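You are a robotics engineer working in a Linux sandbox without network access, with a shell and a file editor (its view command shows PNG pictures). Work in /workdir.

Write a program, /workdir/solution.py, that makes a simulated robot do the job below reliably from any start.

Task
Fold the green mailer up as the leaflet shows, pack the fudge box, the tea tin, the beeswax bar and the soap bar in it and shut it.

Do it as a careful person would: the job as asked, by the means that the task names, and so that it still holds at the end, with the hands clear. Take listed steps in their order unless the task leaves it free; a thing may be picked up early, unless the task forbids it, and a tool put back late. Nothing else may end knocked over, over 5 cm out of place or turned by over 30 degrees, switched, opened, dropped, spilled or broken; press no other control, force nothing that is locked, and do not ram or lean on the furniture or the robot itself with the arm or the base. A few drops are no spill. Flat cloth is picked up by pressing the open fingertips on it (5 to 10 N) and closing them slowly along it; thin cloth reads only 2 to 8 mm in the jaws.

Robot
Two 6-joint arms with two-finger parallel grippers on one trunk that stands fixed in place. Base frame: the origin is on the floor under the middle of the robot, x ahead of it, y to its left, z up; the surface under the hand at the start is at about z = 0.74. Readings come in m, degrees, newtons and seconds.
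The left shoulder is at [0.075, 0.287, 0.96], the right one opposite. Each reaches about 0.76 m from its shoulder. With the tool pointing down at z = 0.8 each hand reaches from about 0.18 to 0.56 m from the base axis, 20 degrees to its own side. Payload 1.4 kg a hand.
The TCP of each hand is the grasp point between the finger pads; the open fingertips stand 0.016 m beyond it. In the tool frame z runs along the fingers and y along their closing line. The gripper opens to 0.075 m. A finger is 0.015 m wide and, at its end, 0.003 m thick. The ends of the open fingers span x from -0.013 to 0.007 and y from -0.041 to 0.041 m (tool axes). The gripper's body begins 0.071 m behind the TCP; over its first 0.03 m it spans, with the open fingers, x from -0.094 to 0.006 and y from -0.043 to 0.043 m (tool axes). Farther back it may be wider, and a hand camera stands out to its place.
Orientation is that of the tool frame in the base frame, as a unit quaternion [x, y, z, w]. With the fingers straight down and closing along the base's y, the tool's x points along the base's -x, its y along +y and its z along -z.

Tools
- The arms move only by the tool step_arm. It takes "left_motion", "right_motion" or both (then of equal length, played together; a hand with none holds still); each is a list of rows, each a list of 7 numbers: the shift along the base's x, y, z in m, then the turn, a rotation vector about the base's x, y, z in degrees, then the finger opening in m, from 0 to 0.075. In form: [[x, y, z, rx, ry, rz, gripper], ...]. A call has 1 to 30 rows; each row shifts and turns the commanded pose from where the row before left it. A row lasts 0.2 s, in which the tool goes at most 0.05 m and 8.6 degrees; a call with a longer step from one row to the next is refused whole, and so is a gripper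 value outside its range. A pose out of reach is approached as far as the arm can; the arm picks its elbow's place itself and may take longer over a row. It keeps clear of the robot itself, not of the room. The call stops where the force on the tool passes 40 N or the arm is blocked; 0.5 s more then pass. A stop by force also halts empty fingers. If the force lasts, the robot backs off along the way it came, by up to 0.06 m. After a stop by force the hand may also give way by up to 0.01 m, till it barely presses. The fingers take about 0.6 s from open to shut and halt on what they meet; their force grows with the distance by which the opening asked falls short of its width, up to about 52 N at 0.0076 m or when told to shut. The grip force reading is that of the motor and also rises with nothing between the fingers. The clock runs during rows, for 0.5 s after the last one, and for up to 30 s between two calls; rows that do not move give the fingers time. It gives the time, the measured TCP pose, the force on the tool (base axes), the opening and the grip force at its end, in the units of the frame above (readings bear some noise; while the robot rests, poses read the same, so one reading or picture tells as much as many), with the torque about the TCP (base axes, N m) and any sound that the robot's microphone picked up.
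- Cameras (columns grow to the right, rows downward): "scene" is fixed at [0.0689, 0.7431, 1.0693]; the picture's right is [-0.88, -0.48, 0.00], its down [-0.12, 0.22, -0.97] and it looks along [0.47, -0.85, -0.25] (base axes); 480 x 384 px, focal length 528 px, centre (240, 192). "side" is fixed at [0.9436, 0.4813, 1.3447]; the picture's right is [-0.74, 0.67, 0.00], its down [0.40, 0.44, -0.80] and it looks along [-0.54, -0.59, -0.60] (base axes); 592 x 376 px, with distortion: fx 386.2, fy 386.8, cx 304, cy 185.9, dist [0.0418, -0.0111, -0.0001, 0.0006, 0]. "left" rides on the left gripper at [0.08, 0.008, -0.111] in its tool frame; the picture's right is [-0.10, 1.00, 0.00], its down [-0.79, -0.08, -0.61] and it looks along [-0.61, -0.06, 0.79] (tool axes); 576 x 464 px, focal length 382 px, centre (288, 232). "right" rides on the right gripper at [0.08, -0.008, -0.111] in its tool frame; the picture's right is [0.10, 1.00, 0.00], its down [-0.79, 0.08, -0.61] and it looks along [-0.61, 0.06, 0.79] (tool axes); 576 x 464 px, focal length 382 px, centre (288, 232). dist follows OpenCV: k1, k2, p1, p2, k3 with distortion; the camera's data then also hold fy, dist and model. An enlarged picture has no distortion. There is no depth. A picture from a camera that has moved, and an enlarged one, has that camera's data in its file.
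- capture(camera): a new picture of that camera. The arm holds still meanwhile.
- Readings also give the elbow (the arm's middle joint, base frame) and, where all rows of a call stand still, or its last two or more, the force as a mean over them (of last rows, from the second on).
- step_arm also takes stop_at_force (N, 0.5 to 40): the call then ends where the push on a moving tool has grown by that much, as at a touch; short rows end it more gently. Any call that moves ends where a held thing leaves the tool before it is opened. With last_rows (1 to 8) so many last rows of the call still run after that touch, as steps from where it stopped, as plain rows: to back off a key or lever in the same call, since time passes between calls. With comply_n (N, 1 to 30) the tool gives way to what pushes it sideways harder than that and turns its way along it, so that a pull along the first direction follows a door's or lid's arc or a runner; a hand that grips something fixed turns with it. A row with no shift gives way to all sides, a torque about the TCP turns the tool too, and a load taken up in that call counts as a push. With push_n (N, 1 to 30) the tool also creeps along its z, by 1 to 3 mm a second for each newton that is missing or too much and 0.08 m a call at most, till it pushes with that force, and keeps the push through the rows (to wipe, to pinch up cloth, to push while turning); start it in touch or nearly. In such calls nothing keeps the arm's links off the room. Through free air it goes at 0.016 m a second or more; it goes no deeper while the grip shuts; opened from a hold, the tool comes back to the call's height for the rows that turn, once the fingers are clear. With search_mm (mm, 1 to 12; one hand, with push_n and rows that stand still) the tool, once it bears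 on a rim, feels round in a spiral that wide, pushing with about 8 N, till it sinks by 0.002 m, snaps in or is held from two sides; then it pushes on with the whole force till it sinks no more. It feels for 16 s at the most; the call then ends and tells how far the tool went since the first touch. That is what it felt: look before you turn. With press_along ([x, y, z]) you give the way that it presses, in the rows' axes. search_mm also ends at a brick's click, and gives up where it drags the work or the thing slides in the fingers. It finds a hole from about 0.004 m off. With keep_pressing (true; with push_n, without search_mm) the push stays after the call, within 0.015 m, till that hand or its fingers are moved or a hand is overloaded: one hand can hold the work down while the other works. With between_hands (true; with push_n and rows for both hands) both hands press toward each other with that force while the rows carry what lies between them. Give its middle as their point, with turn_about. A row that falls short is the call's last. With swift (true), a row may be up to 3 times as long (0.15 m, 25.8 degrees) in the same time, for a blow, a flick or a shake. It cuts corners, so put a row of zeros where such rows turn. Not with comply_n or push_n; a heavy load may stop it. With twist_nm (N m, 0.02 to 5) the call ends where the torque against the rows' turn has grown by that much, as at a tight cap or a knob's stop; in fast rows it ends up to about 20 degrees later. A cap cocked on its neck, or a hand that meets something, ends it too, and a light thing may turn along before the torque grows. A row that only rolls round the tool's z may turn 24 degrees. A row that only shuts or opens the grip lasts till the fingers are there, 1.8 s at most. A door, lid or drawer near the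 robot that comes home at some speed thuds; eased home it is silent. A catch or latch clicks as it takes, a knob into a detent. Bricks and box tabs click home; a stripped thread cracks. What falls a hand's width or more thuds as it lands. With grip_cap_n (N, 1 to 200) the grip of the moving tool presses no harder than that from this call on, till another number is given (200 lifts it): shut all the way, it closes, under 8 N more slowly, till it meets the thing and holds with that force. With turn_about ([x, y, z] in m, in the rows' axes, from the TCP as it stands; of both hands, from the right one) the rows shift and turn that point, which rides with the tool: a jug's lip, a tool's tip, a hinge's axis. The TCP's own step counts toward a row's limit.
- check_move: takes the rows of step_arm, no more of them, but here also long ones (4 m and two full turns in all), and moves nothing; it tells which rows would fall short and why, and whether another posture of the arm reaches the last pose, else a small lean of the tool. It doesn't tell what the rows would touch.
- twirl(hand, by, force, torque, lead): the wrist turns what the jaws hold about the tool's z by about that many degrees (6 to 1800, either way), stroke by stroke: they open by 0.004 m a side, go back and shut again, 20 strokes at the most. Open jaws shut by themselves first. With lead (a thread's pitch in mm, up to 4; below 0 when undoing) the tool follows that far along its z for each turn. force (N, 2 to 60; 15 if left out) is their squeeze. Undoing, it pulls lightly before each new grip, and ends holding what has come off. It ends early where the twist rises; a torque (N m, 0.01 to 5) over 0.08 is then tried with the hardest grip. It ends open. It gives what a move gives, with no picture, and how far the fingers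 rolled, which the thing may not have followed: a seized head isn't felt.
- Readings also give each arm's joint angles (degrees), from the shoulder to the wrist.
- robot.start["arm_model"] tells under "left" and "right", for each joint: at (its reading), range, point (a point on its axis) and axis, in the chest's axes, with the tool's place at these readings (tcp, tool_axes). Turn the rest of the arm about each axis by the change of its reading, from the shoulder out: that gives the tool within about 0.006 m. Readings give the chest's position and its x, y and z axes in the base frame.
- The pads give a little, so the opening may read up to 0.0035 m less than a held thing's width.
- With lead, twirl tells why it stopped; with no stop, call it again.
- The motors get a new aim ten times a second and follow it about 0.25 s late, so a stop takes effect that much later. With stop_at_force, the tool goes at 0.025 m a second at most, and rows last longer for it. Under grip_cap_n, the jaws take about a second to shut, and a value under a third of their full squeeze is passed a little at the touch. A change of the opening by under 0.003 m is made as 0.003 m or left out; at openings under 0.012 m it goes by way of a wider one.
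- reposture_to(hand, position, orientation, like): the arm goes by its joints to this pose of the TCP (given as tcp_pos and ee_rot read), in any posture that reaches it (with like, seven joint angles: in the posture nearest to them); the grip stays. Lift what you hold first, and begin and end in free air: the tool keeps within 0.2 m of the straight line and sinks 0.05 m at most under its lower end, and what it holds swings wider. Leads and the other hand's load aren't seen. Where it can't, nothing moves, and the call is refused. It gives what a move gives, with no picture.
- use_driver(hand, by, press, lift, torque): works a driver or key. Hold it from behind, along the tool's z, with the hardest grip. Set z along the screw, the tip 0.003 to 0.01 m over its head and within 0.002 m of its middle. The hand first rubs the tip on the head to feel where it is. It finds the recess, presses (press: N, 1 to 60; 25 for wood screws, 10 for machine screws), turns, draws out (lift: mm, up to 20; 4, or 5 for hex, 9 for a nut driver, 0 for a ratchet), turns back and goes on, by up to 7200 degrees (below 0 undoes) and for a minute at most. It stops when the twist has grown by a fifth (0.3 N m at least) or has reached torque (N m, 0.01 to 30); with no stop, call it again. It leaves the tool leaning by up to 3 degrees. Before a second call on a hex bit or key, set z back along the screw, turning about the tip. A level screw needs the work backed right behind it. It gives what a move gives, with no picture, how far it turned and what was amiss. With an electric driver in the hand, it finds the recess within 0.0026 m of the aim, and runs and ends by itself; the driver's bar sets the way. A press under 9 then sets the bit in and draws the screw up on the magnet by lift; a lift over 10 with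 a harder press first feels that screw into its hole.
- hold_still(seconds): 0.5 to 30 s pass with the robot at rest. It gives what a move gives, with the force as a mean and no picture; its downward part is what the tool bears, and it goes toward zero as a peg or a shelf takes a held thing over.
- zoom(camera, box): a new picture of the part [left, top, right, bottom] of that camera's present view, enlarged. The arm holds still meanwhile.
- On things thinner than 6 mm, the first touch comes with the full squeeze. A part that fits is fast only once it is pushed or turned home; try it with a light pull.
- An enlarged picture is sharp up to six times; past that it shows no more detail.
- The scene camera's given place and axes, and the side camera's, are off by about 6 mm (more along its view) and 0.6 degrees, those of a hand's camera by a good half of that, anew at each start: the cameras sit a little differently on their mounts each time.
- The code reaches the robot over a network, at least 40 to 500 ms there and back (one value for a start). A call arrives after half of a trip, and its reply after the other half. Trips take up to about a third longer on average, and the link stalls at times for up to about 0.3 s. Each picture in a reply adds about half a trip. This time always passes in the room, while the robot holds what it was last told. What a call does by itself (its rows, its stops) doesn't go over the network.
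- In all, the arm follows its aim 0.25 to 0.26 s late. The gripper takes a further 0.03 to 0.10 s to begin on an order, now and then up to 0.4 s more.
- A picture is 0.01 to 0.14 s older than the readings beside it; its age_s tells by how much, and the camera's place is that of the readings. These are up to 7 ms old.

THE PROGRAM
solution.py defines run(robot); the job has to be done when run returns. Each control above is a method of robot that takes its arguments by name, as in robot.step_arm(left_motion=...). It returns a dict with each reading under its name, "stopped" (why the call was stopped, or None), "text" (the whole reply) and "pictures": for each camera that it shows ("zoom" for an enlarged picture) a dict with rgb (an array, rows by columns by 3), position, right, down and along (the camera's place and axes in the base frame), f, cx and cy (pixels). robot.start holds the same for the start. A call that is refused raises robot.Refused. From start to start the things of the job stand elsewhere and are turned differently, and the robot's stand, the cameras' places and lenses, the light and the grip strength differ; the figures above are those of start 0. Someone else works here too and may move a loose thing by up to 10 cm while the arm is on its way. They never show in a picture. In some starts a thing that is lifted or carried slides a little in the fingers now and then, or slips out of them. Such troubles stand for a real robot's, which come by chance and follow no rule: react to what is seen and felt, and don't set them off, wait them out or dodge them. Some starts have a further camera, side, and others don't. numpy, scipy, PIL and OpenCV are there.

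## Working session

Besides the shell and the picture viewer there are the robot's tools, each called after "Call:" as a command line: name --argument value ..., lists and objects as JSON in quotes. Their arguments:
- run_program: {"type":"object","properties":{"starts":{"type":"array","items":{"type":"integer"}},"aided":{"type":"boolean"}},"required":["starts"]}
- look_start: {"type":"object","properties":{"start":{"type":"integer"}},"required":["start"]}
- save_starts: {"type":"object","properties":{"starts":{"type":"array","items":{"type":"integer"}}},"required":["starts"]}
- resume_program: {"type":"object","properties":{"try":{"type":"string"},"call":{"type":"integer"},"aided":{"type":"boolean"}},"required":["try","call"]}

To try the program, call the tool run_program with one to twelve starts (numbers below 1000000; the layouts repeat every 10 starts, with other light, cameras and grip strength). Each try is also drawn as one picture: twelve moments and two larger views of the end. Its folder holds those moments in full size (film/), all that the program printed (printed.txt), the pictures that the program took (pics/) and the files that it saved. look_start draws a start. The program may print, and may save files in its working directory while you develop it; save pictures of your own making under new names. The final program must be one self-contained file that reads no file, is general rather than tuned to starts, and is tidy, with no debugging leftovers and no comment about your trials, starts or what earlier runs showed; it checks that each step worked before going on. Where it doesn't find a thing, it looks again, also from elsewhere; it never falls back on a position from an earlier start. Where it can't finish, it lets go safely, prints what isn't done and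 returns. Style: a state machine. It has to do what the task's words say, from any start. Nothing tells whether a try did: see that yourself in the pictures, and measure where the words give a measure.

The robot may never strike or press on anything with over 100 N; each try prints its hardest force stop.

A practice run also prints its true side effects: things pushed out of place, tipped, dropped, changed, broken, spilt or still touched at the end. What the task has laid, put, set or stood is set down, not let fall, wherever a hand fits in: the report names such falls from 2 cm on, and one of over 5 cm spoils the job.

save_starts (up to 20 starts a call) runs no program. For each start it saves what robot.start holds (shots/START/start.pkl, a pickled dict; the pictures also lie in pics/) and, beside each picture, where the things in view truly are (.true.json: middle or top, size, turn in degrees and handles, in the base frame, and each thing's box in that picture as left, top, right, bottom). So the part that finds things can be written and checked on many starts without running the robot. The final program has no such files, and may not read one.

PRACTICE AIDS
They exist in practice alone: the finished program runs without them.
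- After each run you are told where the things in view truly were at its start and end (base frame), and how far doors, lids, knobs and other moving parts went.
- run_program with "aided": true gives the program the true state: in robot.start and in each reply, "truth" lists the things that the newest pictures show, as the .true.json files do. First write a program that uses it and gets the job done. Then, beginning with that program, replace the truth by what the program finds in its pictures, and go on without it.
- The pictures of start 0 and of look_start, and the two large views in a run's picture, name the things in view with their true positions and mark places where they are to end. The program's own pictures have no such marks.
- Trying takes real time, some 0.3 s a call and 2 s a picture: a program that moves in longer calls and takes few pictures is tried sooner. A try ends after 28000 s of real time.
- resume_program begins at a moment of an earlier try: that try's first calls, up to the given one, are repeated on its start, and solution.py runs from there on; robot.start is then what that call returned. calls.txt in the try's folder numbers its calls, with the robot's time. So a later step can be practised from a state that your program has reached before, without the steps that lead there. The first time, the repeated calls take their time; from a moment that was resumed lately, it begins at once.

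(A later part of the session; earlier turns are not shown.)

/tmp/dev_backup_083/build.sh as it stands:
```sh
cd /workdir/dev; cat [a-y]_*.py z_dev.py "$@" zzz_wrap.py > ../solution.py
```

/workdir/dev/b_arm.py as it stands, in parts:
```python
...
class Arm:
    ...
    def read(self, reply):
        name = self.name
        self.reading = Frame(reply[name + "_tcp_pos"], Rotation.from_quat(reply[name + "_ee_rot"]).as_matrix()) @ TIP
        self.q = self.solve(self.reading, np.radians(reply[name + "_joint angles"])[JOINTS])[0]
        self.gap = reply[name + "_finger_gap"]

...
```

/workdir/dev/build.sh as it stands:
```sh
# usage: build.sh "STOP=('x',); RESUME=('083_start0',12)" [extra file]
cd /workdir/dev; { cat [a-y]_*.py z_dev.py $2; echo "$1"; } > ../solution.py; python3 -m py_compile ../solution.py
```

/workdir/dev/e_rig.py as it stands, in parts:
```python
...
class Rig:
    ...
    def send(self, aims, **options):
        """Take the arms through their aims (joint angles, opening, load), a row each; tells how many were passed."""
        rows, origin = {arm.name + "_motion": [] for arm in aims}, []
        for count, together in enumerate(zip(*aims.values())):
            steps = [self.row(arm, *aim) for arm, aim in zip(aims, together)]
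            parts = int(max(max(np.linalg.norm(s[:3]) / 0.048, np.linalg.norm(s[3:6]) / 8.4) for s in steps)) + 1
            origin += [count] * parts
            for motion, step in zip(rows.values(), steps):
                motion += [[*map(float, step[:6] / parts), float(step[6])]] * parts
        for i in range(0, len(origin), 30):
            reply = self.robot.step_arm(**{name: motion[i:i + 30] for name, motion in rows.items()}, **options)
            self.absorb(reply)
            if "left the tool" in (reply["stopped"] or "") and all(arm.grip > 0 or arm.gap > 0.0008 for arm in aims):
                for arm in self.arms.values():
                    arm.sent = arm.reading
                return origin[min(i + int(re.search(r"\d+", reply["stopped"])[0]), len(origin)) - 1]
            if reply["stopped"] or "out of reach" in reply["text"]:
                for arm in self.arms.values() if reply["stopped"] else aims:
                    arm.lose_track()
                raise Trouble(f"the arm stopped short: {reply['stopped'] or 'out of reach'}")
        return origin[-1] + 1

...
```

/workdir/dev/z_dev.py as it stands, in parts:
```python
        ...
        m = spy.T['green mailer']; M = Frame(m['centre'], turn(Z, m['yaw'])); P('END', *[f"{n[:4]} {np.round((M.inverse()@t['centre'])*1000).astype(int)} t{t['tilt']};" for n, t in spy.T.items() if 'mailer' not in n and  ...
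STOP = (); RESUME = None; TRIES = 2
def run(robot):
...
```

```bash
cd /workdir/dev; python3 - <<'E'
s=open('e_rig.py').read()
s=s.replace('''            if "left the tool" in (reply["stopped"] or "") and all(arm.grip > 0 or arm.gap > 0.0008 for arm in aims):
                for arm in self.arms.values():
                    arm.sent = arm.reading
                return origin[min(i + int(re.search(r"\\d+", reply["stopped"])[0]), len(origin)) - 1]
''','''            lost = re.search(r"row (\\d+) \\((\\w+) hand\\).*left the tool", reply["stopped"] or "")
            if lost and (self.arms[lost[2]].grip > 0 or self.arms[lost[2]].gap > 0.0008):
                for arm in self.arms.values():
                    arm.sent = arm.reading
                return origin[min(i + int(lost[1]), len(origin)) - 1]
''')
open('e_rig.py','w').write(s)
s=open('z_dev.py').read()
s=s.replace("TRIES = 2","TRIES = 3")
open('z_dev.py','w').write(s)
E
grep -n "lost" e_rig.py; cat b_arm.py c_mailer.py; sh build.sh "STOP=('pack',); RESUME=('088*',215)"
```

```text
73:            lost = re.search(r"row (\d+) \((\w+) hand\).*left the tool", reply["stopped"] or "")
74:            if lost and (self.arms[lost[2]].grip > 0 or self.arms[lost[2]].gap > 0.0008):
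77:                return origin[min(i + int(lost[1]), len(origin)) - 1]
118:        """Run through each arm's aims and stay for `rest` rows; go on where open fingers have merely lost touch."""


# ---------------------------------------------------------------- the arms

SIDE = {"left": 1, "right": -1}
JOINTS = [0, 1, 3, 4, 5, 6]
TIP = Frame((0, 0, 0.016))
WRIST = vec(-0.044, 0, -0.182)
OPEN, SHUT = 0.075, 0.0
TRUNK = vec(0.162, 0.85)                          # the x and z of the trunk's upper front edge
STIFFNESS = vec(80, 80, 80, 10, 10, 10)           # N m per radian, joint by joint
DRAG = np.radians([0.2, 0.8, 0.55, 0.33, 0.38, 0.48])  # how far a joint trails its command
FLEX = np.radians([0.06, 0.05, 0.1, 0.66, 0.6, 0.6])    # radians per N m, unseen by the readings
LINK_MASS = (1.2, 0.9, 0.6, 0.8)

# The arm's error terms and their spreads: joint zeros, sag, backlash, base and camera mount.
ZERO, SAG, LASH, BASE, MOUNT = (slice(6 * k, 6 * k + 6) for k in range(5))
ERROR_SPREAD = np.r_[np.radians([0.7, 0.7, 0.7, 3, 3, 3]), np.radians([0.01, 0.06, 0.1, 0.4, 0.3, 0.01]),
                     np.radians([0.1] * 6), [0.015] * 3, np.radians([0.8] * 3),
                     [0.003] * 3, np.radians([0.4] * 3)]


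def finger_hulls(gap):
    """Convex pieces of the fingers and their rail, in the fingertip frame."""
    sections = [(0.0, -0.006, 0.003), (-0.018, -0.022, 0.007), (-0.046, -0.05, 0.014),
                (-0.066, -0.094, 0.023), (-0.088, -0.094, 0.023)]
    hulls = [[(x, side * (gap / 2 + y), z) for z, back, thick in pair for x in (0.006, back) for y in (0, thick)]
             for side in (1, -1) for pair in zip(sections, sections[1:])]
    hulls.append([(x, y, z) for x in (0.008, -0.096) for y in (-0.05, 0.05) for z in (-0.074, -0.106)])
    return np.array(hulls)


class Arm:
    """One arm: its kinematics as read, and the errors that lie between reading and truth."""

    def __init__(self, name, start):
        model, chest = start["arm_model"][name], vec(*start["chest position"])
        self.name, self.side = name, SIDE[name]
        self.at = np.radians(model["at"])[JOINTS]
        self.range = np.radians(model["range"])[JOINTS]
        self.points = np.array(model["point"])[JOINTS] + chest
        self.axes = np.array([unit(a) for a in np.array(model["axis"])[JOINTS]])
        self.rest = Frame(model["tcp"] + chest, orthonormal(np.array(model["tool_axes"]).T)) @ TIP
        self.error = np.zeros(30)
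        self.read(start)
        self.mount = self.reading.inverse() @ camera_frame(start["pictures"][name])
        self.lose_track()
        self.sense, self.trim, self.drag = np.zeros(6), np.zeros(6), DRAG.copy()
        self.doubt = np.tile(np.diag(np.radians([0.4, 0.2]) ** 2), (6, 1, 1))
        self.grip = self.gap

    def lose_track(self):
        """Take the readings for the command, which is not known exactly."""
        self.sent, self.command, self.wanted = self.reading, self.q.copy(), self.q.copy()
        self.load = np.zeros(6)

    def read(self, reply):
        name = self.name
        self.reading = Frame(reply[name + "_tcp_pos"], Rotation.from_quat(reply[name + "_ee_rot"]).as_matrix()) @ TIP
        self.q = self.solve(self.reading, np.radians(reply[name + "_joint angles"])[JOINTS])[0]
        self.gap = reply[name + "_finger_gap"]

    def chain(self, q):
        """The fingertip frame, and each joint's point and axis, at joint angles q."""
        axes, shift = np.eye(3), np.zeros(3)
        points, lines = np.empty((6, 3)), np.empty((6, 3))
        for j, (line, point, angle) in enumerate(zip(self.axes, self.points, q - self.at)):
            points[j], lines[j] = axes @ point + shift, axes @ line
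            axes = axes @ rot(line * angle)
            shift = points[j] - axes @ point
        return Frame(shift, axes) @ self.rest, points, lines

    def jacobian(self, q):
        tip, points, lines = self.chain(q)
        return tip, np.vstack([np.cross(lines, tip.origin - points).T, lines.T])

    def solve(self, goal, q, offset=0.0):
        """Joint angles for a fingertip frame, and by how much they miss it (m); at a joint's end the turn gives way."""
        weight, (low, high) = vec(1, 1, 1, 0.05, 0.05, 0.05), self.range.T + offset + [[0.01], [-0.01]]
        for _ in range(40):
            tip, jacobian = self.jacobian(q)
            miss, jacobian = goal.minus(tip) * weight, jacobian * weight[:, None]
            slope = miss @ jacobian
            jacobian = jacobian * ~((q <= low) & (slope < 0) | (q >= high) & (slope > 0))
            step = np.linalg.solve(jacobian.T @ jacobian + 1e-6 * np.eye(6), miss @ jacobian)
            if np.abs(step).max() < 2e-5:
                break
            q = np.clip(q + step * min(1, 0.4 / np.abs(step).max()), low, high)
        return q, np.linalg.norm(miss)

    def gravity(self, q):
        tip, points, lines = self.chain(q)
        centres = [points[1:3].mean(0), points[2:4].mean(0), points[4], tip @ vec(-0.044, 0, -0.116)]
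        weights = 9.8 * np.array(LINK_MASS)[:, None] * (np.arange(6) <= np.array([[1], [2], [3], [5]]))
        arms = np.array(centres)[:, None] - points
        return (weights * (arms[..., 0] * lines[:, 1] - arms[..., 1] * lines[:, 0])).sum(0)

    def footing(self, error):
        axes = rot(error[BASE][3:])
        return Frame(self.points[0] - axes @ self.points[0] + error[BASE][:3], axes)

    def true_tip(self, q, lag, error, torque=None):
        torque = self.gravity(q) if torque is None else torque
        bent = q + error[ZERO] + error[SAG] * torque + error[LASH] * np.tanh(lag / 0.002)
        return self.footing(error) @ self.chain(bent)[0]

    def true_mount(self, error):
        return self.mount.nudged(error[MOUNT])

    @property
    def tip(self):
        """Where the fingertips truly are."""
        return self.true_tip(self.q - self.flex(self.q, self.load), self.command - self.q, self.error)

    @property
    def goal(self):
        """Where the fingertips are meant to be."""
        return self.true_tip(self.wanted - self.flex(self.wanted, self.load), np.zeros(6), self.error)

    @property
    def push(self):
        """The force that the fingertips exert, judged by how far the joints stay behind."""
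        levers = self.jacobian(self.q)[1][:3].T / STIFFNESS[:, None]
        return self.load[:3] + np.linalg.lstsq(levers, self.wanted - self.q, rcond=None)[0]

    def hulls(self):
        """Convex pieces that hold the whole arm."""
        tip, (_, shoulder, elbow, knuckle, motor, _) = self.tip, self.chain(self.q)[1]
        wrist, palm, eye = tip @ np.array([WRIST, (-0.044, 0, -0.125), self.mount.origin])
        limbs = [(shoulder, elbow, 0.06), (elbow, knuckle, 0.06), (knuckle, wrist, 0.04), (wrist, palm, 0.032),
                 (wrist, wrist + 0.07 * unit(motor - wrist), 0.034), (palm, eye, 0.007), (eye, eye, 0.025)]
        return [*(tip @ finger_hulls(self.gap)), *(np.r_[a + r * CUBE, b + r * CUBE] for a, b, r in limbs)]

    def flex(self, q, load):
        """How far the links bend back behind the joints' readings under a load."""
        return FLEX * (load @ self.jacobian(q)[1]) if load.any() else 0

    def angles_for(self, goal, near=None, load=np.zeros(6)):
        """The joint readings that put the fingertips truly at `goal`, and the miss (m)."""
        near = self.wanted if near is None else near
        offset = self.error[ZERO] + self.error[SAG] * self.gravity(near)
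        q, miss = self.solve(self.footing(self.error).inverse() @ goal, near + offset, offset)
        return q - self.error[ZERO] - self.error[SAG] * self.gravity(q - offset) + self.flex(q, load), miss

    def sweep(self, end, count):
        """Joint angles on the way to `end`, lifted where the fingertips would sag."""
        way = np.linspace(self.wanted, end, count + 1)
        tips = [self.chain(q)[0] for q in way]
        heights = np.linspace(tips[0].origin[2], tips[-1].origin[2], count + 1)
        return [self.solve(tip.shifted((height - tip.origin[2]) * Z), q)[0] if height > tip.origin[2] + 0.001 else q
                for q, tip, height in zip(way, tips, heights)][1:]

    def learn(self):
        """In free air: revise each joint's offset and drag from where it has come to rest."""
        short = self.wanted - self.q
        for j, sense in enumerate(self.sense):
            doubt, cause = self.doubt[j] + np.diag(np.radians([0.1, 0.05]) ** 2), vec(1, sense)
            gain = doubt @ cause / (cause @ doubt @ cause + np.radians(0.12) ** 2)
            self.doubt[j] = doubt - np.outer(gain, cause @ doubt)
            self.trim[j], self.drag[j] = (self.trim[j], self.drag[j]) + gain * np.clip(short[j], -0.015, 0.015)
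        self.drag = np.clip(self.drag, 0.3 * DRAG, 2 * DRAG)
        self.sense = np.where(np.abs(short) > 0.001, np.sign(short), self.sense)

    def outreach(self, frame):
        """The frame, tilted away from the shoulder as far as the arm needs to reach it in comfort."""
        axis = np.cross(unit((frame.origin - self.points[0]) * vec(1, 1, 0)), Z)
        tilted = [Frame(frame.origin, turn(axis, tilt) @ frame.axes) for tilt in range(0, 52, 3)]
        return max(tilted, key=lambda option: min(self.slack(option), 8))

    def posture(self, goal):
        """As angles_for, whatever the arm's present posture."""
        bearing = -self.side * azimuth(goal @ WRIST - self.points[0])
        seeds = [np.radians([bearing, 40, 80, 50, yaw, roll]) for yaw in (45, 90, 135) for roll in (-80, 0, 80)]
        return self.angles_for(goal, max(seeds, key=lambda q: np.trace(self.chain(q)[0].axes.T @ goal.axes)))

    def slack(self, goal):
        """The least distance of a joint from its end at `goal` (degrees); negative if out of reach."""
        q, miss = self.posture(goal)
        if miss > 0.0002:
            return -1000 * miss
        return np.degrees(min(np.abs(q[:, None] - self.range).min(), q[2] - np.radians(50)))

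    def comfort(self, goal):
        """The slack at `goal`, or less if the hand comes near the trunk."""
        parts = goal @ np.array([self.mount.origin, WRIST, (-0.08, 0.04, -0.09), (-0.08, -0.04, -0.09)])
        room = np.hypot(*np.maximum(parts[:, ::2] - TRUNK, 0).T).min() - 0.04
        return min(self.slack(goal), room / 0.003)


# ---------------------------------------------------------------- the mailer
# Its frame: the origin under the middle of the floor, x to its right side, y toward the lid.

TABLE = 0.74
CARD = 2.9 * MM
FRONT_Y, BACK_Y, SIDE_X, EAR_X, WALL = -0.0665, 0.0665, 0.1083, 0.105, 0.0632
LID_Y, TUCK_Y, WING_X, INNER = 0.1297, 0.259, 0.0972, 0.0607
CREASE_STIFFNESS = {"front": 1.0, "back": 1.0, "lid": 0.6, "tuck": 0.65, "ear": 0.27, "side": 0.65, "wing": 0.25}


def springback(angle):
    """Where a crease comes to rest after it was bent to `angle`."""
    return max(0.565 * (angle - 8), 0)


def resistance(kind, angle, most=0):
    """The moment that holds a crease at `angle` when it has been bent to `most` before."""
    return CREASE_STIFFNESS[kind] * np.radians(max(angle - springback(max(angle, most)), 0))


def mirrored(half):
    return half + [(-x, y) for x, y in half[::-1] if x]


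def panel_table():
    """Each panel's name, parent, a point of its crease, the way it extends, and its outline (mm)."""
    panels = [
        ("floor", None, (0, 0), (0, 1), mirrored([(108.3, -66.5), (108.3, 66.5)])),
        ("front", "floor", (0, -66.5), (0, -1), mirrored(
            [(0, -118.5), (4, -119.3), (7.8, -121.7), (10.2, -125.3), (11, -129.5), (105.3, -129.5), (105.3, -66.5)])),
        ("back", "floor", (0, 66.5), (0, 1), mirrored([(105.3, 66.5), (105.3, 129.7)])),
        ("lid", "back", (0, 129.7), (0, 1), mirrored([(97.2, 129.7), (97.2, 259.3)])),
        ("tuck", "lid", (0, 259.3), (0, 1), mirrored(
            [(92, 259.3), (92, 296), (90.5, 303.5), (86, 310), (79.5, 314.3), (72, 315.8)]))]
    ear = [(105.3, 69.5), (163.5, 69.5), (166.5, 72.5), (166.5, 112), (143, 124.5), (105.3, 126.8)]
    wing = [(97.2, 131.4), (104, 132.5), (112, 136.5), (120, 142.3), (128, 150.5), (135, 159.5),
            (150.3, 187), (150.3, 234), (97.2, 252.8)]
    for hand, s in SIDE.items():
        for name, parent, crease, outline in (
                ("front ear", "front", (105.3, -66.5), [(x, -y) for x, y in ear]),
                ("back ear", "back", (105.3, 66.5), ear),
                ("outer", "floor", (108.3, 0), [(108.3, -68), (171.4, -68), (171.4, 68), (108.3, 68)]),
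                ("top", hand + " outer", (171.4, 0), [(171.4, -64.5), (177.8, -64.2), (177.8, 64.2), (171.4, 64.5)]),
                ("inner", hand + " top", (177.8, 0), [(177.8, -64.2), (238.5, -61), (238.5, 61), (177.8, 64.2)]),
                ("wing", "lid", (97.2, 129.7), wing)):
            panels.append((f"{hand} {name}", parent, (-s * crease[0], crease[1]), (-s, 0), [(-s * x, y) for x, y in outline]))
    return panels


class Pattern:
    """The die-cut shape: which panel lies where, and points along all edges."""
    CELL, CORNER, SPACING = 0.25 * MM, vec(-0.26, -0.15), 2 * MM

    def __init__(self):
        table = panel_table()
        self.names = [row[0] for row in table]
        self.parent = [self.names.index(row[1]) if row[1] else -1 for row in table]
        self.crease = np.array([(x * MM, y * MM, CARD / 2) for _, _, (x, y), _, _ in table])
        self.axis = np.array([np.cross(vec(*row[3], 0), Z) for row in table])
        self.outlines = [np.array(row[4]) * MM for row in table]
        self.moves_with = np.eye(len(table), dtype=bool)
        for k, parent in enumerate(self.parent[1:], 1):
            self.moves_with[k] |= self.moves_with[parent]
        slots = [np.array([(99.3, 20.8), (104, 20.8), (104, 48.3), (99.3, 48.3)]) * [a * MM, b * MM]
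                 for a in (1, -1) for b in (1, -1)]
        loops = [(k, loop, k) for k, loop in enumerate(self.outlines)] + [(0, loop, -1) for loop in slots]
        self.map = np.zeros((1920, 2080), np.uint8)
        for _, loop, fill in loops:
            corners = np.int32(np.round(((loop - self.CORNER) / self.CELL - 0.5) * 16))
            cv2.fillPoly(self.map, [corners], fill + 1, shift=4)
        rows = []
        for k, loop, fill in loops:
            following = np.roll(loop, -1, 0)
            winding = np.sign(np.sum(loop[:, 0] * following[:, 1] - loop[:, 1] * following[:, 0]))
            for a, b in zip(loop, following):
                count = int(np.ceil(np.linalg.norm(b - a) / self.SPACING))
                out = unit(vec(b[1] - a[1], a[0] - b[0])) * (winding if fill >= 0 else -winding)
                rows += [(*(a + (b - a) * (i + 0.5) / count), *out, k) for i in range(count)]
        rows = np.array(rows)
        self.edge, self.outward, self.owner = rows[:, :2], rows[:, 2:4], rows[:, 4].astype(int)
        self.neighbour = self.panel_at(self.edge + 0.6 * MM * self.outward)
        self.tree = cKDTree(self.edge[::4])

    def distance(self, xy):
        """How far points lie beside the flat blank."""
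        return np.where(self.panel_at(xy) < 0, self.tree.query(xy, distance_upper_bound=0.2)[0], 0)

    def panel_at(self, xy):
        """The panel's index at points of the flat blank, -1 beside it."""
        cell = np.clip((xy - self.CORNER) / self.CELL, 0, vec(2079, 1919)).astype(int)
        return self.map[cell[..., 1], cell[..., 0]].astype(int) - 1


PATTERN = Pattern()


class Mailer:
    """The mailer's place and the angles of its creases (degrees; 90 is folded)."""

    def __init__(self, frame, angles=None):
        self.frame = frame
        self.angles = dict.fromkeys(PATTERN.names, 0.0) | (angles or {})

    def bent(self, angles):
        return Mailer(self.frame, self.angles | angles)

    def rocked(self, degrees):
        """With the floor tilted up about the back crease by that much."""
        hinge, axes = self.frame @ vec(0, BACK_Y, 0), turn(Z, self.frame.yaw)
        level = Frame(vec(*hinge[:2], TABLE) - axes @ vec(0, BACK_Y, 0), axes)
        return Mailer(level @ swing(vec(0, BACK_Y, CARD / 2), X, -degrees), self.angles)

    @property
    def tilt(self):
        return np.degrees(np.arcsin(self.frame.axes[2, 1]))

    def panels(self):
        """For each panel, the motion that takes its flat place to its place in the room."""
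        frames = [self.frame]
        for k, name in enumerate(PATTERN.names[1:], 1):
            frames.append(frames[PATTERN.parent[k]] @ swing(PATTERN.crease[k], PATTERN.axis[k], self.angles[name]))
        return frames

    def panel(self, name):
        return self.panels()[PATTERN.names.index(name)]

    def flap(self, name, angle=None):
        """A flap's frame, at its own angle or another: x along its crease, y out across it, z off its inner face.

        Flaps that mirror each other get frames that do, so some of these are left-handed.
        """
        k = PATTERN.names.index(name)
        out = np.cross(Z, PATTERN.axis[k])
        along = X if out[1] else -Y if "front" in name else Y
        lying = Frame(PATTERN.crease[k], np.c_[along, out, Z])
        return self.bent({} if angle is None else {name: angle}).panel(name) @ lying

    def corners(self):
        return np.concatenate([frame @ np.c_[outline, np.zeros(len(outline))]
                               for frame, outline in zip(self.panels(), PATTERN.outlines)])

    def visible_edges(self, eye):
        """Edge points of the faces seen from `eye`: places, outward directions, tangents and panels."""
        frames = self.panels()
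        origins, axes = np.array([f.origin for f in frames]), np.array([f.axes for f in frames])
        eyes = np.einsum("kji,kj->ki", axes, eye - origins)
        facing = eyes[:, 2] > CARD / 2
        keep = (PATTERN.neighbour < 0) | (facing[PATTERN.neighbour] != facing[PATTERN.owner])
        owner, outward = PATTERN.owner[keep], PATTERN.outward[keep]
        local = np.c_[PATTERN.edge[keep], CARD * facing[owner]]
        points = np.einsum("nij,nj->ni", axes[owner], local) + origins[owner]
        sight = points - eye
        seen = np.abs((sight * axes[owner, :, 2]).sum(1)) > 0.1 * np.linalg.norm(sight, axis=1)
        for k in range(len(frames)):
            rays = sight @ axes[k]
            share = (CARD / 2 - eyes[k, 2]) / np.where(np.abs(rays[:, 2]) < 1e-9, 1e-9, rays[:, 2])
            hit = PATTERN.panel_at(eyes[k, :2] + share[:, None] * rays[:, :2]) == k
            seen &= ~(hit & (share > 0) & (share < 0.998) & (owner != k))
        plane = axes[owner[seen], :, :2]
        return (points[seen], np.einsum("nij,nj->ni", plane, outward[seen]),
                np.einsum("nij,nj->ni", plane, outward[seen][:, ::-1] * [-1, 1]), owner[seen])
```

Call:
resume_program --try "088_start4" --call 215 --aided true

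```text
start 4: the program ran to its end; ended at 737 s after 186 calls; force stops 0; side effects: none; picture: runs/089_start4/film.png
truly, at the start (base frame, m): green mailer middle [0.433, -0.01, 0.741], turned -111.0 degrees; fudge box middle [0.356, 0.246, 0.749], turned -53.0 degrees; green mailer inside top [0.436, -0.011, 0.743], turned -111.0 degrees; tea tin middle [0.486, 0.392, 0.749], turned 112.0 degrees; beeswax bar middle [0.4, -0.333, 0.748], turned -3.0 degrees; soap bar middle [0.68, -0.422, 0.749], turned 9.0 degrees; green mailer left front ear middle [0.392, 0.151, 0.741], turned to -0.0 degrees (shut 90.0, open 0.0); green mailer front wall middle [0.342, 0.026, 0.741], turned to 0.0 degrees (shut 90.0, open 0.0); green mailer left outer wall middle [0.484, 0.121, 0.741], turned to 0.0 degrees (shut 90.0, open 0.0); green mailer left wall top middle [0.496, 0.153, 0.741], turned to 0.0 degrees (shut 90.0, open 0.0); green mailer right front ear middle [0.293, -0.1, 0.741], turned to -0.0 degrees (shut 90.0, open 0.0); green mailer left inner wall middle [0.509, 0.185, 0.741], turned to 0.0 degrees (shut 90.0, open 0.0); green mailer right outer wall middle [0.382, -0.14, 0.741], turned to 0.0 degrees (shut 90.0, open 0.0); green mailer right wall top middle [0.369, -0.173, 0.741], turned to 0.0 degrees (shut 90.0, open 0.0); green mailer right inner wall middle [0.357, -0.204, 0.741], turned to 0.0 degrees (shut 90.0, open 0.0); green mailer left back ear middle [0.572, 0.081, 0.741], turned to 0.0 degrees (shut 90.0, open 0.0)
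truly, at the end (base frame, m): green mailer middle [0.414, -0.021, 0.741], turned -81.0 degrees; fudge box middle [0.379, 0.429, 0.749], turned 24.0 degrees; green mailer inside top [0.418, -0.02, 0.743], turned -81.0 degrees; tea tin middle [0.486, 0.392, 0.749], turned 112.0 degrees; beeswax bar middle [0.38, -0.444, 0.748], turned -24.0 degrees; soap bar middle [0.516, -0.43, 0.749], turned 10.0 degrees; green mailer left lid wing middle [0.465, 0.109, 0.871], turned to 0.1 degrees (shut 90.0, open 0.0); green mailer right lid wing middle [0.502, -0.13, 0.871], turned to -1.2 degrees (shut 90.0, open 0.0); green mailer right wall top middle [0.43, -0.125, 0.805], turned to 80.1 degrees (shut 90.0, open 0.0); green mailer left wall top middle [0.398, 0.083, 0.805], turned to 80.4 degrees (shut 90.0, open 0.0); green mailer right front ear middle [0.393, -0.131, 0.772], turned to 89.6 degrees (shut 90.0, open 0.0); green mailer right outer wall middle [0.43, -0.128, 0.773], turned to 89.6 degrees (shut 90.0, open 0.0); green mailer right inner wall middle [0.429, -0.121, 0.775], turned to 99.2 degrees (shut 90.0, open 0.0); green mailer left outer wall middle [0.398, 0.086, 0.773], turned to 89.6 degrees (shut 90.0, open 0.0); green mailer left inner wall middle [0.399, 0.079, 0.775], turned to 98.9 degrees (shut 90.0, open 0.0); green mailer left back ear middle [0.435, 0.089, 0.772], turned to 89.6 degrees (shut 90.0, open 0.0)
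truly, parts that move: green mailer left front ear turns from 90 (shut) to 0 (open) degrees: -0 at the start, -35.1 to 153.5 on the way, 89.6 at the end; green mailer front wall turns from 90 (shut) to 0 (open) degrees: 0 at the start, -0.1 to 134.9 on the way, 88.9 at the end; green mailer left outer wall turns from 90 (shut) to 0 (open) degrees: 0 at the start, 0 to 90.4 on the way, 89.6 at the end; green mailer left wall top turns from 90 (shut) to 0 (open) degrees: 0 at the start, -0.6 to 98.1 on the way, 80.4 at the end; green mailer right front ear turns from 90 (shut) to 0 (open) degrees: -0 at the start, -35.2 to 156.6 on the way, 89.6 at the end; green mailer left inner wall turns from 90 (shut) to 0 (open) degrees: 0 at the start, -0.5 to 108.1 on the way, 98.9 at the end; green mailer right outer wall turns from 90 (shut) to 0 (open) degrees: 0 at the start, 0 to 90.4 on the way, 89.6 at the end; green mailer right wall top turns from 90 (shut) to 0 (open) degrees: 0 at the start, 0 to 90.4 on the way, 80.1 at the end
```

```bash
cd /workdir; ./lg 089 230
```

```text
# 089_start4
== start_front @215 t=385
== raise_front @215 t=385
 see 378 1 -90 t0 err [-6 8] 0 sh 0.76 front=83 back=23 LfE=-5 RfE=-6
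== raise_front @234 t=0
== raise_back @234 t=0
 see 381 -2 -90 t0 err [-6 7] -0 sh 0.71 front=83 back=77 LfE=-4 LbE=17 RfE=-6 RbE=17
== raise_back @260 t=0
== fold_ears @260 t=0
 see 382 -2 -90 t0 err [-5 8] -0 sh 0.71 front=73 back=66 LfE=-5 LbE=16 RfE=82 RbE=76
== fold_ears @287 t=0
!! fold ears: something is in the way of a hand
== fold_ears @308 t=556
 see 379 -2 -90 t0 err [-6 7] -0 sh 0.67 front=73 back=63 LfE=-5 LbE=76 RfE=82 RbE=76
 see 380 -3 -90 t0 err [-6 6] -0 sh 0.65 front=72 back=64 LfE=79 LbE=76 RfE=82 RbE=76
== fold_ears @338 t=0
== roll_sides @338 t=0
 see 386 2 -90 t0 err [-6 8] -1 sh 0.57 front=84 back=63 LfE=80 LbE=76 RfE=82 RbE=76 Router=39
 [370] heard: click, click
 see 406 -8 -80 t0 err [-6 9] -0 sh 0.56 front=87 back=87 LfE=80 LbE=77 RfE=90 RbE=90 Router=88 Rtop=91(80) Rinner=91(99)
== roll_sides @378 t=0
 [393] heard: click, click
 see 408 -15 -82 t0 err [-6 6] -1 sh 0.59 front=87 back=88 LfE=90 LbE=90 Louter=91 Ltop=90(80) Linner=90(99) RfE=89 RbE=90 Router=88 Rtop=91(80) Rinner=91(99)
== roll_sides @401 t=0
STOPPED at pack
```

View /workdir/runs/089_start4/film.png

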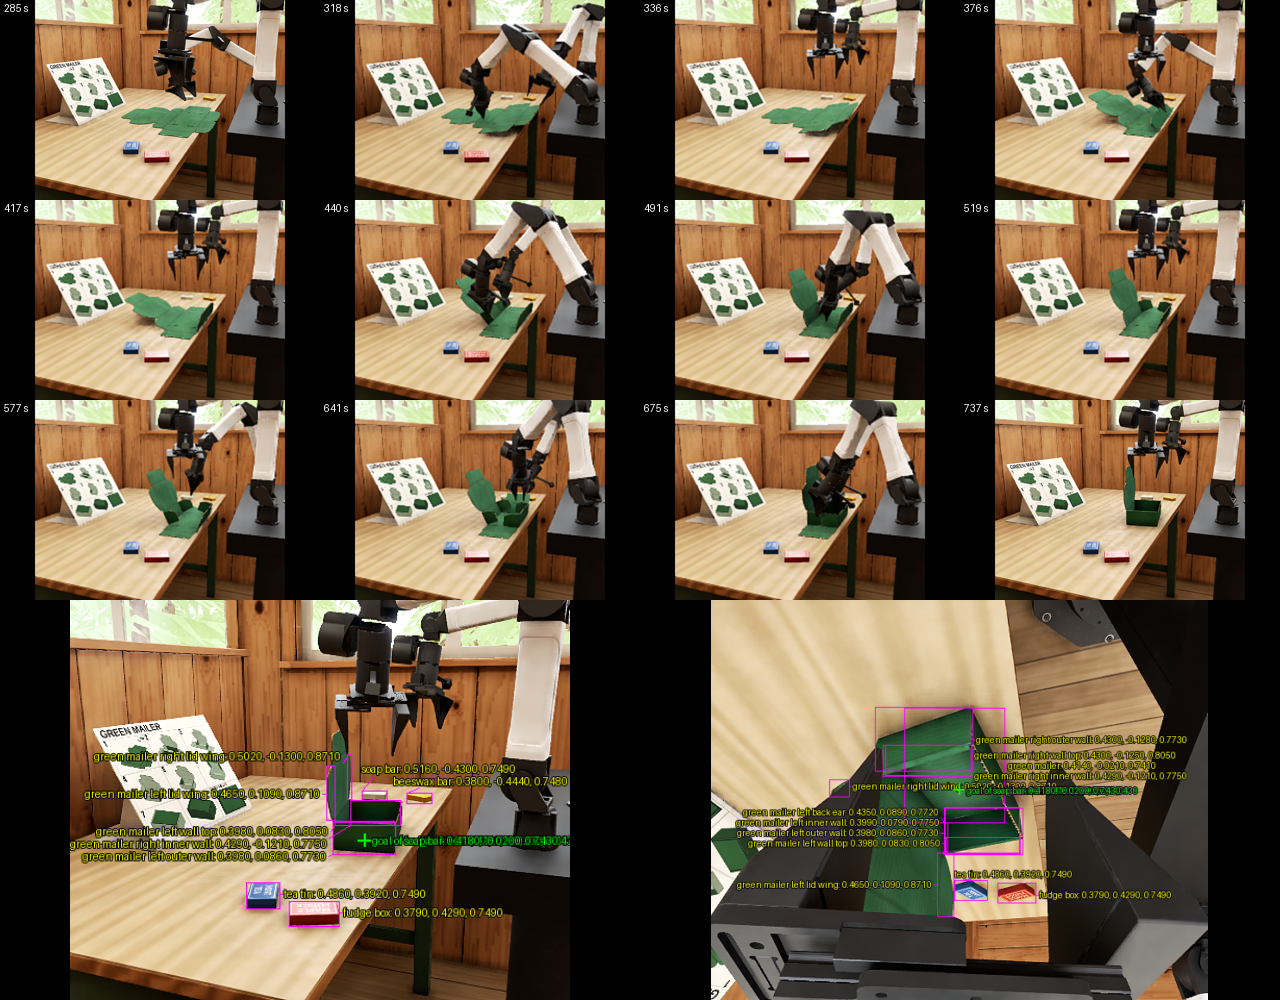

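```bash
cd /workdir; ./lv 089 296 310 200; ./lv 089 338 401 190 | sed 's/ -90.0//'
```

```text
 [297] .fold_ear l [-154.6 75.7 27.1] m[0 -2 2] r1 g0.0 F6 | 387 -10 741 -90.0 LbE=16 RfE=82 RbE=74 front=74 back=66
 [298] .fold_ear l [-140.3 44.7 39.6] m[1 -4 2] r1 g0.0 P[0 0 -1] F5 | 387 -10 741 -90.0 LbE=51 RfE=82 RbE=74 front=74 back=67
 [299] .fold_ear l [-102. 28.5 53.8] m[4 -5 9] r4 g0.0 P[7 5 -9] F4 | 387 -10 741 -90.0 LbE=98 RfE=82 RbE=74 front=74 back=67 LfE=-4
 [300] .fold_ear l [-62. 51.7 52.2] m[8 4 14] r6 g0.0 P[4 9 -10] F5 | 387 -10 741 -90.0 LbE=144 RfE=82 back=64 front=74 RbE=74
 [301] .fold_ear l [-135.9 40.6 46.2] m[-1 0 5] r3 g0.0 F4 | 387 -10 741 -90.0 LbE=76 RfE=82 front=74 RbE=74 back=64
 [302] .fold_ear l [-183.5 15.8 130.2] m[-3 -2 5] r3 g0.0 F5 | 387 -10 741 -90.0 RfE=82 front=74 RbE=74 back=64 LbE=76
 [303] .fold_ear travel l | 387 -10 741 -90.0 RfE=82 front=74 RbE=74 back=64 LfE=-4 LbE=76
 [304] .fold_ear l [-156.5 -116.8 50.8] m[1 -3 -4] r5 g0.0 F3 | 387 -10 741 -90.0 LfE=-4 RfE=82 front=74 RbE=74 back=64
!! fold ears: something is in the way of a hand
== fold_ears @308 t=556
 [309] .back_off l [-152.9 -109.2 57. ] m[4 4 2] r5 g30.0 F4 ; r [35.7 10.8 10. ] m[1 6 2] r2 g30.0 F4 | 385 -9 741 -90.0 LfE=-4 back=64 RbE=74 RfE=82 front=74
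 [310] .back_off l [-164.7 -136.8 99.5] m[1 0 1] r6 g30.0 F5 | 385 -9 741 -90.0 back=64 RbE=74 RfE=82 front=74 LfE=-4 LbE=76
== fold_ears @338 t=0
== roll_sides @338 t=0
 [339] .raise_side travel lr | 386 -9 741 LfE=80 front=72 LbE=76 RfE=82 RbE=74
 [340] .raise_side l [-70.4 -90.2 74.7] m[1 0 3] r2 g39.8 F3 ; r [269. -21.5 31.8] m[1 -1 0] r0 g0.0 F2 | 386 -9 741 LfE=80 front=72 LbE=76 RfE=82
 [342] .raise_side l [-52.2 -76.6 41.2] m[3 2 4] r1 g39.8 F5 | 386 -9 741 front=72 LfE=80 LbE=76 RfE=82 back=64
 [343] .raise_side l [-51.6 -76.3 41.5] m[3 2 4] r1 g2.5 F3 | 390 -9 742 front=72 LfE=80 LbE=75 RfE=82 back=64
 [344] .raise_side l [-52.2 -37.1 97. ] m[3 3 4] r1 g2.5 F5 | 396 -10 771 -91.0 t25 front=86 LfE=80 LbE=75 back=64 RfE=82
 [345] .raise_side r [221.7 -27.6 13.8] m[4 1 0] r1 g0.0 F5 | 396 -5 771 -91.0 t25 front=86 LfE=80 LbE=75 RfE=82 RbE=74
 [346] .raise_side l [-55.1 -73.8 43.3] m[-1 -5 4] r2 g2.6 P[1 2 -14] F7 ; r [218.2 -15.6 24.1] m[4 -1 0] r1 g0.0 F5 | 385 -1 742 -89.0 Rinner=6 front=85 LfE=80 Rtop=6 Router=11 RfE=82 LbE=7
 [347] .raise_side r [178.3 -8.9 81.5] m[0 -1 2] r1 g0.0 P[-2 0 -1] F5 | 386 0 742 -89.0 Rinner=8 front=85 Rtop=9 LfE=80 Router=40 RfE=82 RbE=74 LbE=75
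 [348] .raise_side l [-54.8 -69.8 42.8] m[0 -5 3] r2 g2.6 P[1 1 -15] F14 ; r [130.3 -10.4 107.8] m[0 -2 1] r0 g0.0 P[-2 0 -1] F2 | 386 0 741 -89.0 Rinner=7 Rtop=8 front=92 LfE=80 Router=70 R
 [349] .raise_side r [110. -9.8 104.3] m[0 -2 0] r0 g13.0 P[-1 0 -1] F3 | 386 0 741 -89.0 Rinner=6 Rtop=7 front=92 LfE=80 Router=84 RfE=90 RbE=87 LbE=75
 [350] .lower_side r [249.5 -9.2 64.4] m[-1 -1 0] r0 g0.0 F4 | 386 0 741 -89.0 front=92 LfE=80 LbE=75 Router=39 back=64 RfE=90
 [351] .release l [-55.5 -65.2 43.2] m[-1 0 4] r1 g2.6 F4 | 390 -4 743 -89.0 t1 front=91 LfE=80 LbE=75 Router=39 back=64 RfE=88
 [352] .release l [-53.3 -61.6 44. ] m[1 4 4] r1 g29.6 F2 | 392 -6 741 -89.0 front=85 LfE=80 LbE=75 Router=38 back=64 RfE=82
 [353] .release l [-69.7 -62.3 114.9] m[4 2 9] r2 g29.6 F4 | 392 -6 741 -89.0 LfE=80 front=85 Router=38 LbE=75 RfE=82 RbE=74
 [354] .stand_back travel lr | 392 -6 741 -89.0 RfE=82 LfE=80 Router=38 LbE=75
 see 386 2 -90 t0 err [-6 8] -1 sh 0.57 front=84 back=63 LfE=80 LbE=76 RfE=82 RbE=76 Router=39
 [357] .hold_back_wall travel l | 392 -6 741 -89.0 LbE=75 LfE=80 back=64 front=85
 [358] .hold_back_wall l [-119.6 38.1 99. ] m[2 1 4] r1 g40.0 F2 | 392 -6 741 -89.0 LbE=75 LfE=80 back=64 front=85
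 [360] .hold_back_wall l [-115.5 45.9 58.8] m[1 1 2] r0 g40.0 F2 | 392 -6 742 -89.0 LbE=75 LfE=80 back=64 front=85
 [361] .hold_back_wall l [-114.8 45.8 58.8] m[1 1 2] r1 g2.0 F3 | 393 -7 742 -89.0 LbE=76 LfE=80 back=64 front=85
 [362] .hold_back_wall l [-101.3 19.6 45.8] m[4 0 7] r1 g2.0 P[0 4 -17] F12 | 392 -8 742 -88.0 LbE=89 LfE=80 back=92 front=85
 [363] .roll_side travel r | 392 -8 742 -88.0 LbE=89 LfE=80 back=92 front=85
 [364] .roll_side r [203.8 -8.7 53.6] m[0 -1 1] r0 g0.0 F2 | 392 -8 742 -88.0 LbE=89 LfE=80 Router=36 RfE=82
 [365] .begin_roll r [99.6 -8.6 87.7] m[1 -1 2] r0 g44.8 P[-3 1 -3] F7 | 392 -7 742 -88.0 Rinner=25 Rtop=17 LbE=89 LfE=80 Router=90 RfE=90 RbE=90 Rwing=-5
 [366] .roll_side l [-103.5 23.7 47.1] m[2 2 5] r1 g2.0 P[1 2 -8] F9 | 393 -7 741 -89.0 Rinner=24 Rtop=17 LbE=90 LfE=80 Router=90 RfE=90 RbE=90
 [367] .end_roll r [98.2 -5.5 15.3] m[-1 3 5] r1 g31.3 P[2 0 -3] F4 | 392 -6 741 -89.0 Rinner=70 Router=89 RfE=90 LbE=90 Rtop=90 RbE=90 LfE=80
 [368] .end_roll r [104.7 -7.1 14. ] m[-1 1 5] r1 g8.4 F5 | 392 -5 741 -89.0 Router=90 Rinner=107 RfE=90 LbE=90 Rtop=73 RbE=90 LfE=80
 [369] .end_roll r [105.1 -6.9 13.9] m[-1 1 5] r1 g9.1 F5 | 392 -5 741 -89.0 Router=90 Rinner=107 RfE=90 LbE=90 Rtop=73 RbE=90 LfE=80
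 [370] heard: click, click
 [370] .end_roll r [104.8 -7.1 12. ] m[-1 1 3] r1 g9.2 F3 | 392 -5 742 -89.0 Router=90 Rinner=100 RfE=90 LbE=91 Rtop=81 RbE=90 LfE=80
 [371] .end_roll r [104.7 -7.2 12. ] m[-1 1 3] r1 g30.2 F2 | 392 -5 742 -89.0 Router=90 Rinner=99 RfE=90 LbE=91 Rtop=80 RbE=90 LfE=80
 [372] .end_roll r [106.1 -38.4 78.7] m[0 0 1] r0 g30.2 F3 | 392 -5 742 -89.0 LbE=91 Rtop=80 RfE=90 LfE=80 Rinner=99 Router=90 RbE=90
 [373] .release l [-105.7 25.9 47.7] m[-1 4 5] r1 g2.0 F3 | 412 -17 742 -80.0 LbE=81 LfE=80 RfE=90 Rtop=80 Rinner=99 Router=90 front=88
 [374] .release l [-105.2 25.6 47.8] m[0 3 6] r1 g30.0 F2 | 412 -17 741 -80.0 LbE=76 LfE=80 RfE=90 Rtop=80 Rinner=99 Router=90 front=88
 [375] .release l [-99.8 -1.9 114. ] m[5 2 10] r2 g30.0 F3 | 412 -17 741 -80.0 RfE=90 Rtop=80 LfE=80 Rinner=99 Router=90 front=88 LbE=76 RbE=90
 [376] .stand_back travel lr | 412 -17 741 -80.0 Rtop=80 RfE=90 Router=90 Rinner=99 LfE=80 LbE=76
 see 406 -8 -80 t0 err [-6 9] -0 sh 0.56 front=87 back=87 LfE=80 LbE=77 RfE=90 RbE=90 Router=88 Rtop=91(80) Rinner=91(99)
== roll_sides @378 t=0
 [379] .raise_side travel rl | 412 -17 741 -80.0 Rtop=80 RfE=90 Rinner=99 Router=90 front=88 RbE=90
 [380] .raise_side r [74.4 -70.7 76.7] m[2 -1 1] r0 g40.0 F2 ; l [-269.3 -18.8 32.3] m[-1 2 1] r0 g0.0 F3 | 412 -17 741 -80.0 RfE=90 Rtop=80 Rinner=99 Router=90 front=88 RbE=90
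 [381] .raise_side r [55.7 -69.8 40.9] m[1 -2 1] r0 g40.0 F3 | 412 -17 741 -80.0 RfE=90 front=88 Rinner=99 Rtop=80 Router=90 RbE=90 back=88
 [382] .raise_side r [55.7 -69.7 40.8] m[1 -1 1] r0 g2.5 F3 | 411 -17 742 -80.0 RfE=90 front=88 Rinner=99 Rtop=80 Router=90 RbE=90 back=88
 [383] .raise_side r [56.4 -42. 93.5] m[1 -2 1] r1 g2.5 F6 | 416 -17 770 -80.0 t24 RfE=90 front=88 Rinner=99 Rtop=80 Router=90 RbE=90 back=88
 [384] .raise_side l [-223.8 -21.4 16.8] m[-6 7 3] r2 g0.0 F5 | 418 -23 770 -81.0 t24 RfE=90 front=89 Rinner=99 Rtop=80 Router=90 RbE=90 LfE=80
 [385] .raise_side r [59.9 -67. 42.3] m[5 3 3] r1 g2.5 P[-1 0 -12] F11 ; l [-218.2 -13. 26.9] m[-4 2 2] r1 g0.0 F4 | 416 -24 746 -82.0 t4 Linner=7 RfE=90 front=89 Ltop=7 Rinner=99 Rtop=80 Ro
 [386] .raise_side l [-178.5 -5.2 85.1] m[0 3 6] r1 g0.0 P[5 2 -4] F5 | 417 -24 743 -82.0 t2 Linner=8 RfE=90 Ltop=9 front=87 Rinner=99 Rtop=80 Router=90 Louter=41 LfE=83 RbE=90
 [387] .raise_side r [60. -63.3 42. ] m[5 3 3] r2 g2.5 P[-1 0 -14] F14 ; l [-130. -5.1 114.9] m[0 3 8] r1 g0.0 P[7 3 -5] F4 | 417 -24 741 -82.0 Linner=7 RfE=90 Ltop=8 front=91 Rinner=99 Rtop
 [388] .raise_side l [-110.1 -6.5 104.6] m[0 1 1] r0 g12.9 P[0 0 0] F4 | 417 -24 742 -82.0 Linner=6 Ltop=7 RfE=90 front=91 Rinner=99 Rtop=80 Router=90 Louter=85 LfE=89
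 [389] .roll_side l [-101.4 -4. 86.8] m[-3 4 2] r1 g45.3 P[3 1 -2] F7 ; r [60.1 -64.2 42.5] m[5 3 3] r2 g2.5 P[-1 0 -12] F9 | 417 -24 742 -82.0 Linner=13 Ltop=17 RfE=90 front=90 Louter=90 Lf
 [390] .end_roll l [-90.9 -3.5 16. ] m[8 4 5] r2 g31.9 P[-2 1 -2] F3 | 416 -24 742 -82.0 Louter=89 Linner=63 LfE=90 Ltop=98 LbE=90 RfE=90 front=89 Rinner=99 Rtop=80 Router=90
 [391] .end_roll l [-97.7 -4.4 17.1] m[8 4 8] r2 g8.6 F7 | 416 -23 742 -82.0 t1 Louter=90 Linner=108 LfE=90 Ltop=72 LbE=90 RfE=90 front=89 Rinner=99 Rtop=80 Router=90
 [392] .end_roll l [-98.4 -3.7 17.2] m[7 4 8] r2 g9.1 F5 | 416 -23 742 -82.0 Louter=90 Linner=108 LfE=90 Ltop=72 LbE=90 RfE=90 front=89 Rinner=99 Rtop=80 Router=90
 [393] heard: click, click
 [393] .end_roll l [-98.4 -3. 16.4] m[7 5 8] r2 g9.2 F4 | 416 -23 742 -82.0 Louter=90 Linner=100 LfE=90 Ltop=81 LbE=90 RfE=90 front=89 Rinner=99 Rtop=80 Router=90
 [394] .end_roll l [-98.2 -3.2 16.6] m[7 5 8] r2 g30.2 F5 | 416 -23 742 -82.0 Louter=90 Linner=99 LfE=90 Ltop=80 LbE=90 RfE=90 front=89 Rinner=99 Rtop=80 Router=90
 [395] .end_roll l [-103. -35.4 85.5] m[3 3 8] r1 g30.2 F4 | 416 -23 742 -82.0 RfE=90 Ltop=80 front=89 LfE=90 Linner=99 Louter=90 Rinner=99 Rtop=80 Router=90 LbE=90
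 [396] .release r [59.3 -67.3 41. ] m[4 0 2] r1 g2.5 F3 | 414 -21 742 -81.0 Ltop=80 RfE=90 front=89 LfE=90 Linner=99 Louter=90 Rinner=99 Rtop=80 Router=90 LbE=90
 [397] .release r [57.9 -67.6 41.2] m[3 0 2] r1 g29.5 F2 | 414 -21 741 -81.0 Ltop=80 RfE=90 front=89 LfE=90 Linner=99 Louter=90 Rtop=80 Rinner=99 Router=90 LbE=90
 [398] .release r [75.3 -69.4 105.8] m[1 -2 1] r1 g29.5 F3 | 414 -21 741 -81.0 Ltop=80 LfE=90 Linner=99 Louter=90 Rtop=80 RfE=90 LbE=90 Rinner=99 Router=90 front=89
 [399] .stand_back travel lr | 414 -21 741 -81.0 Rtop=80 Ltop=80 RfE=90 Router=90 Rinner=99 Louter=90 LfE=90 Linner=99
 see 408 -15 -82 t0 err [-6 6] -1 sh 0.59 front=87 back=88 LfE=90 LbE=90 Louter=91 Ltop=90(80) Linner=90(99) RfE=89 RbE=90 Router=88 Rtop=91(80) Rinner=91(99)
== roll_sides @401 t=0
STOPPED at pack
```

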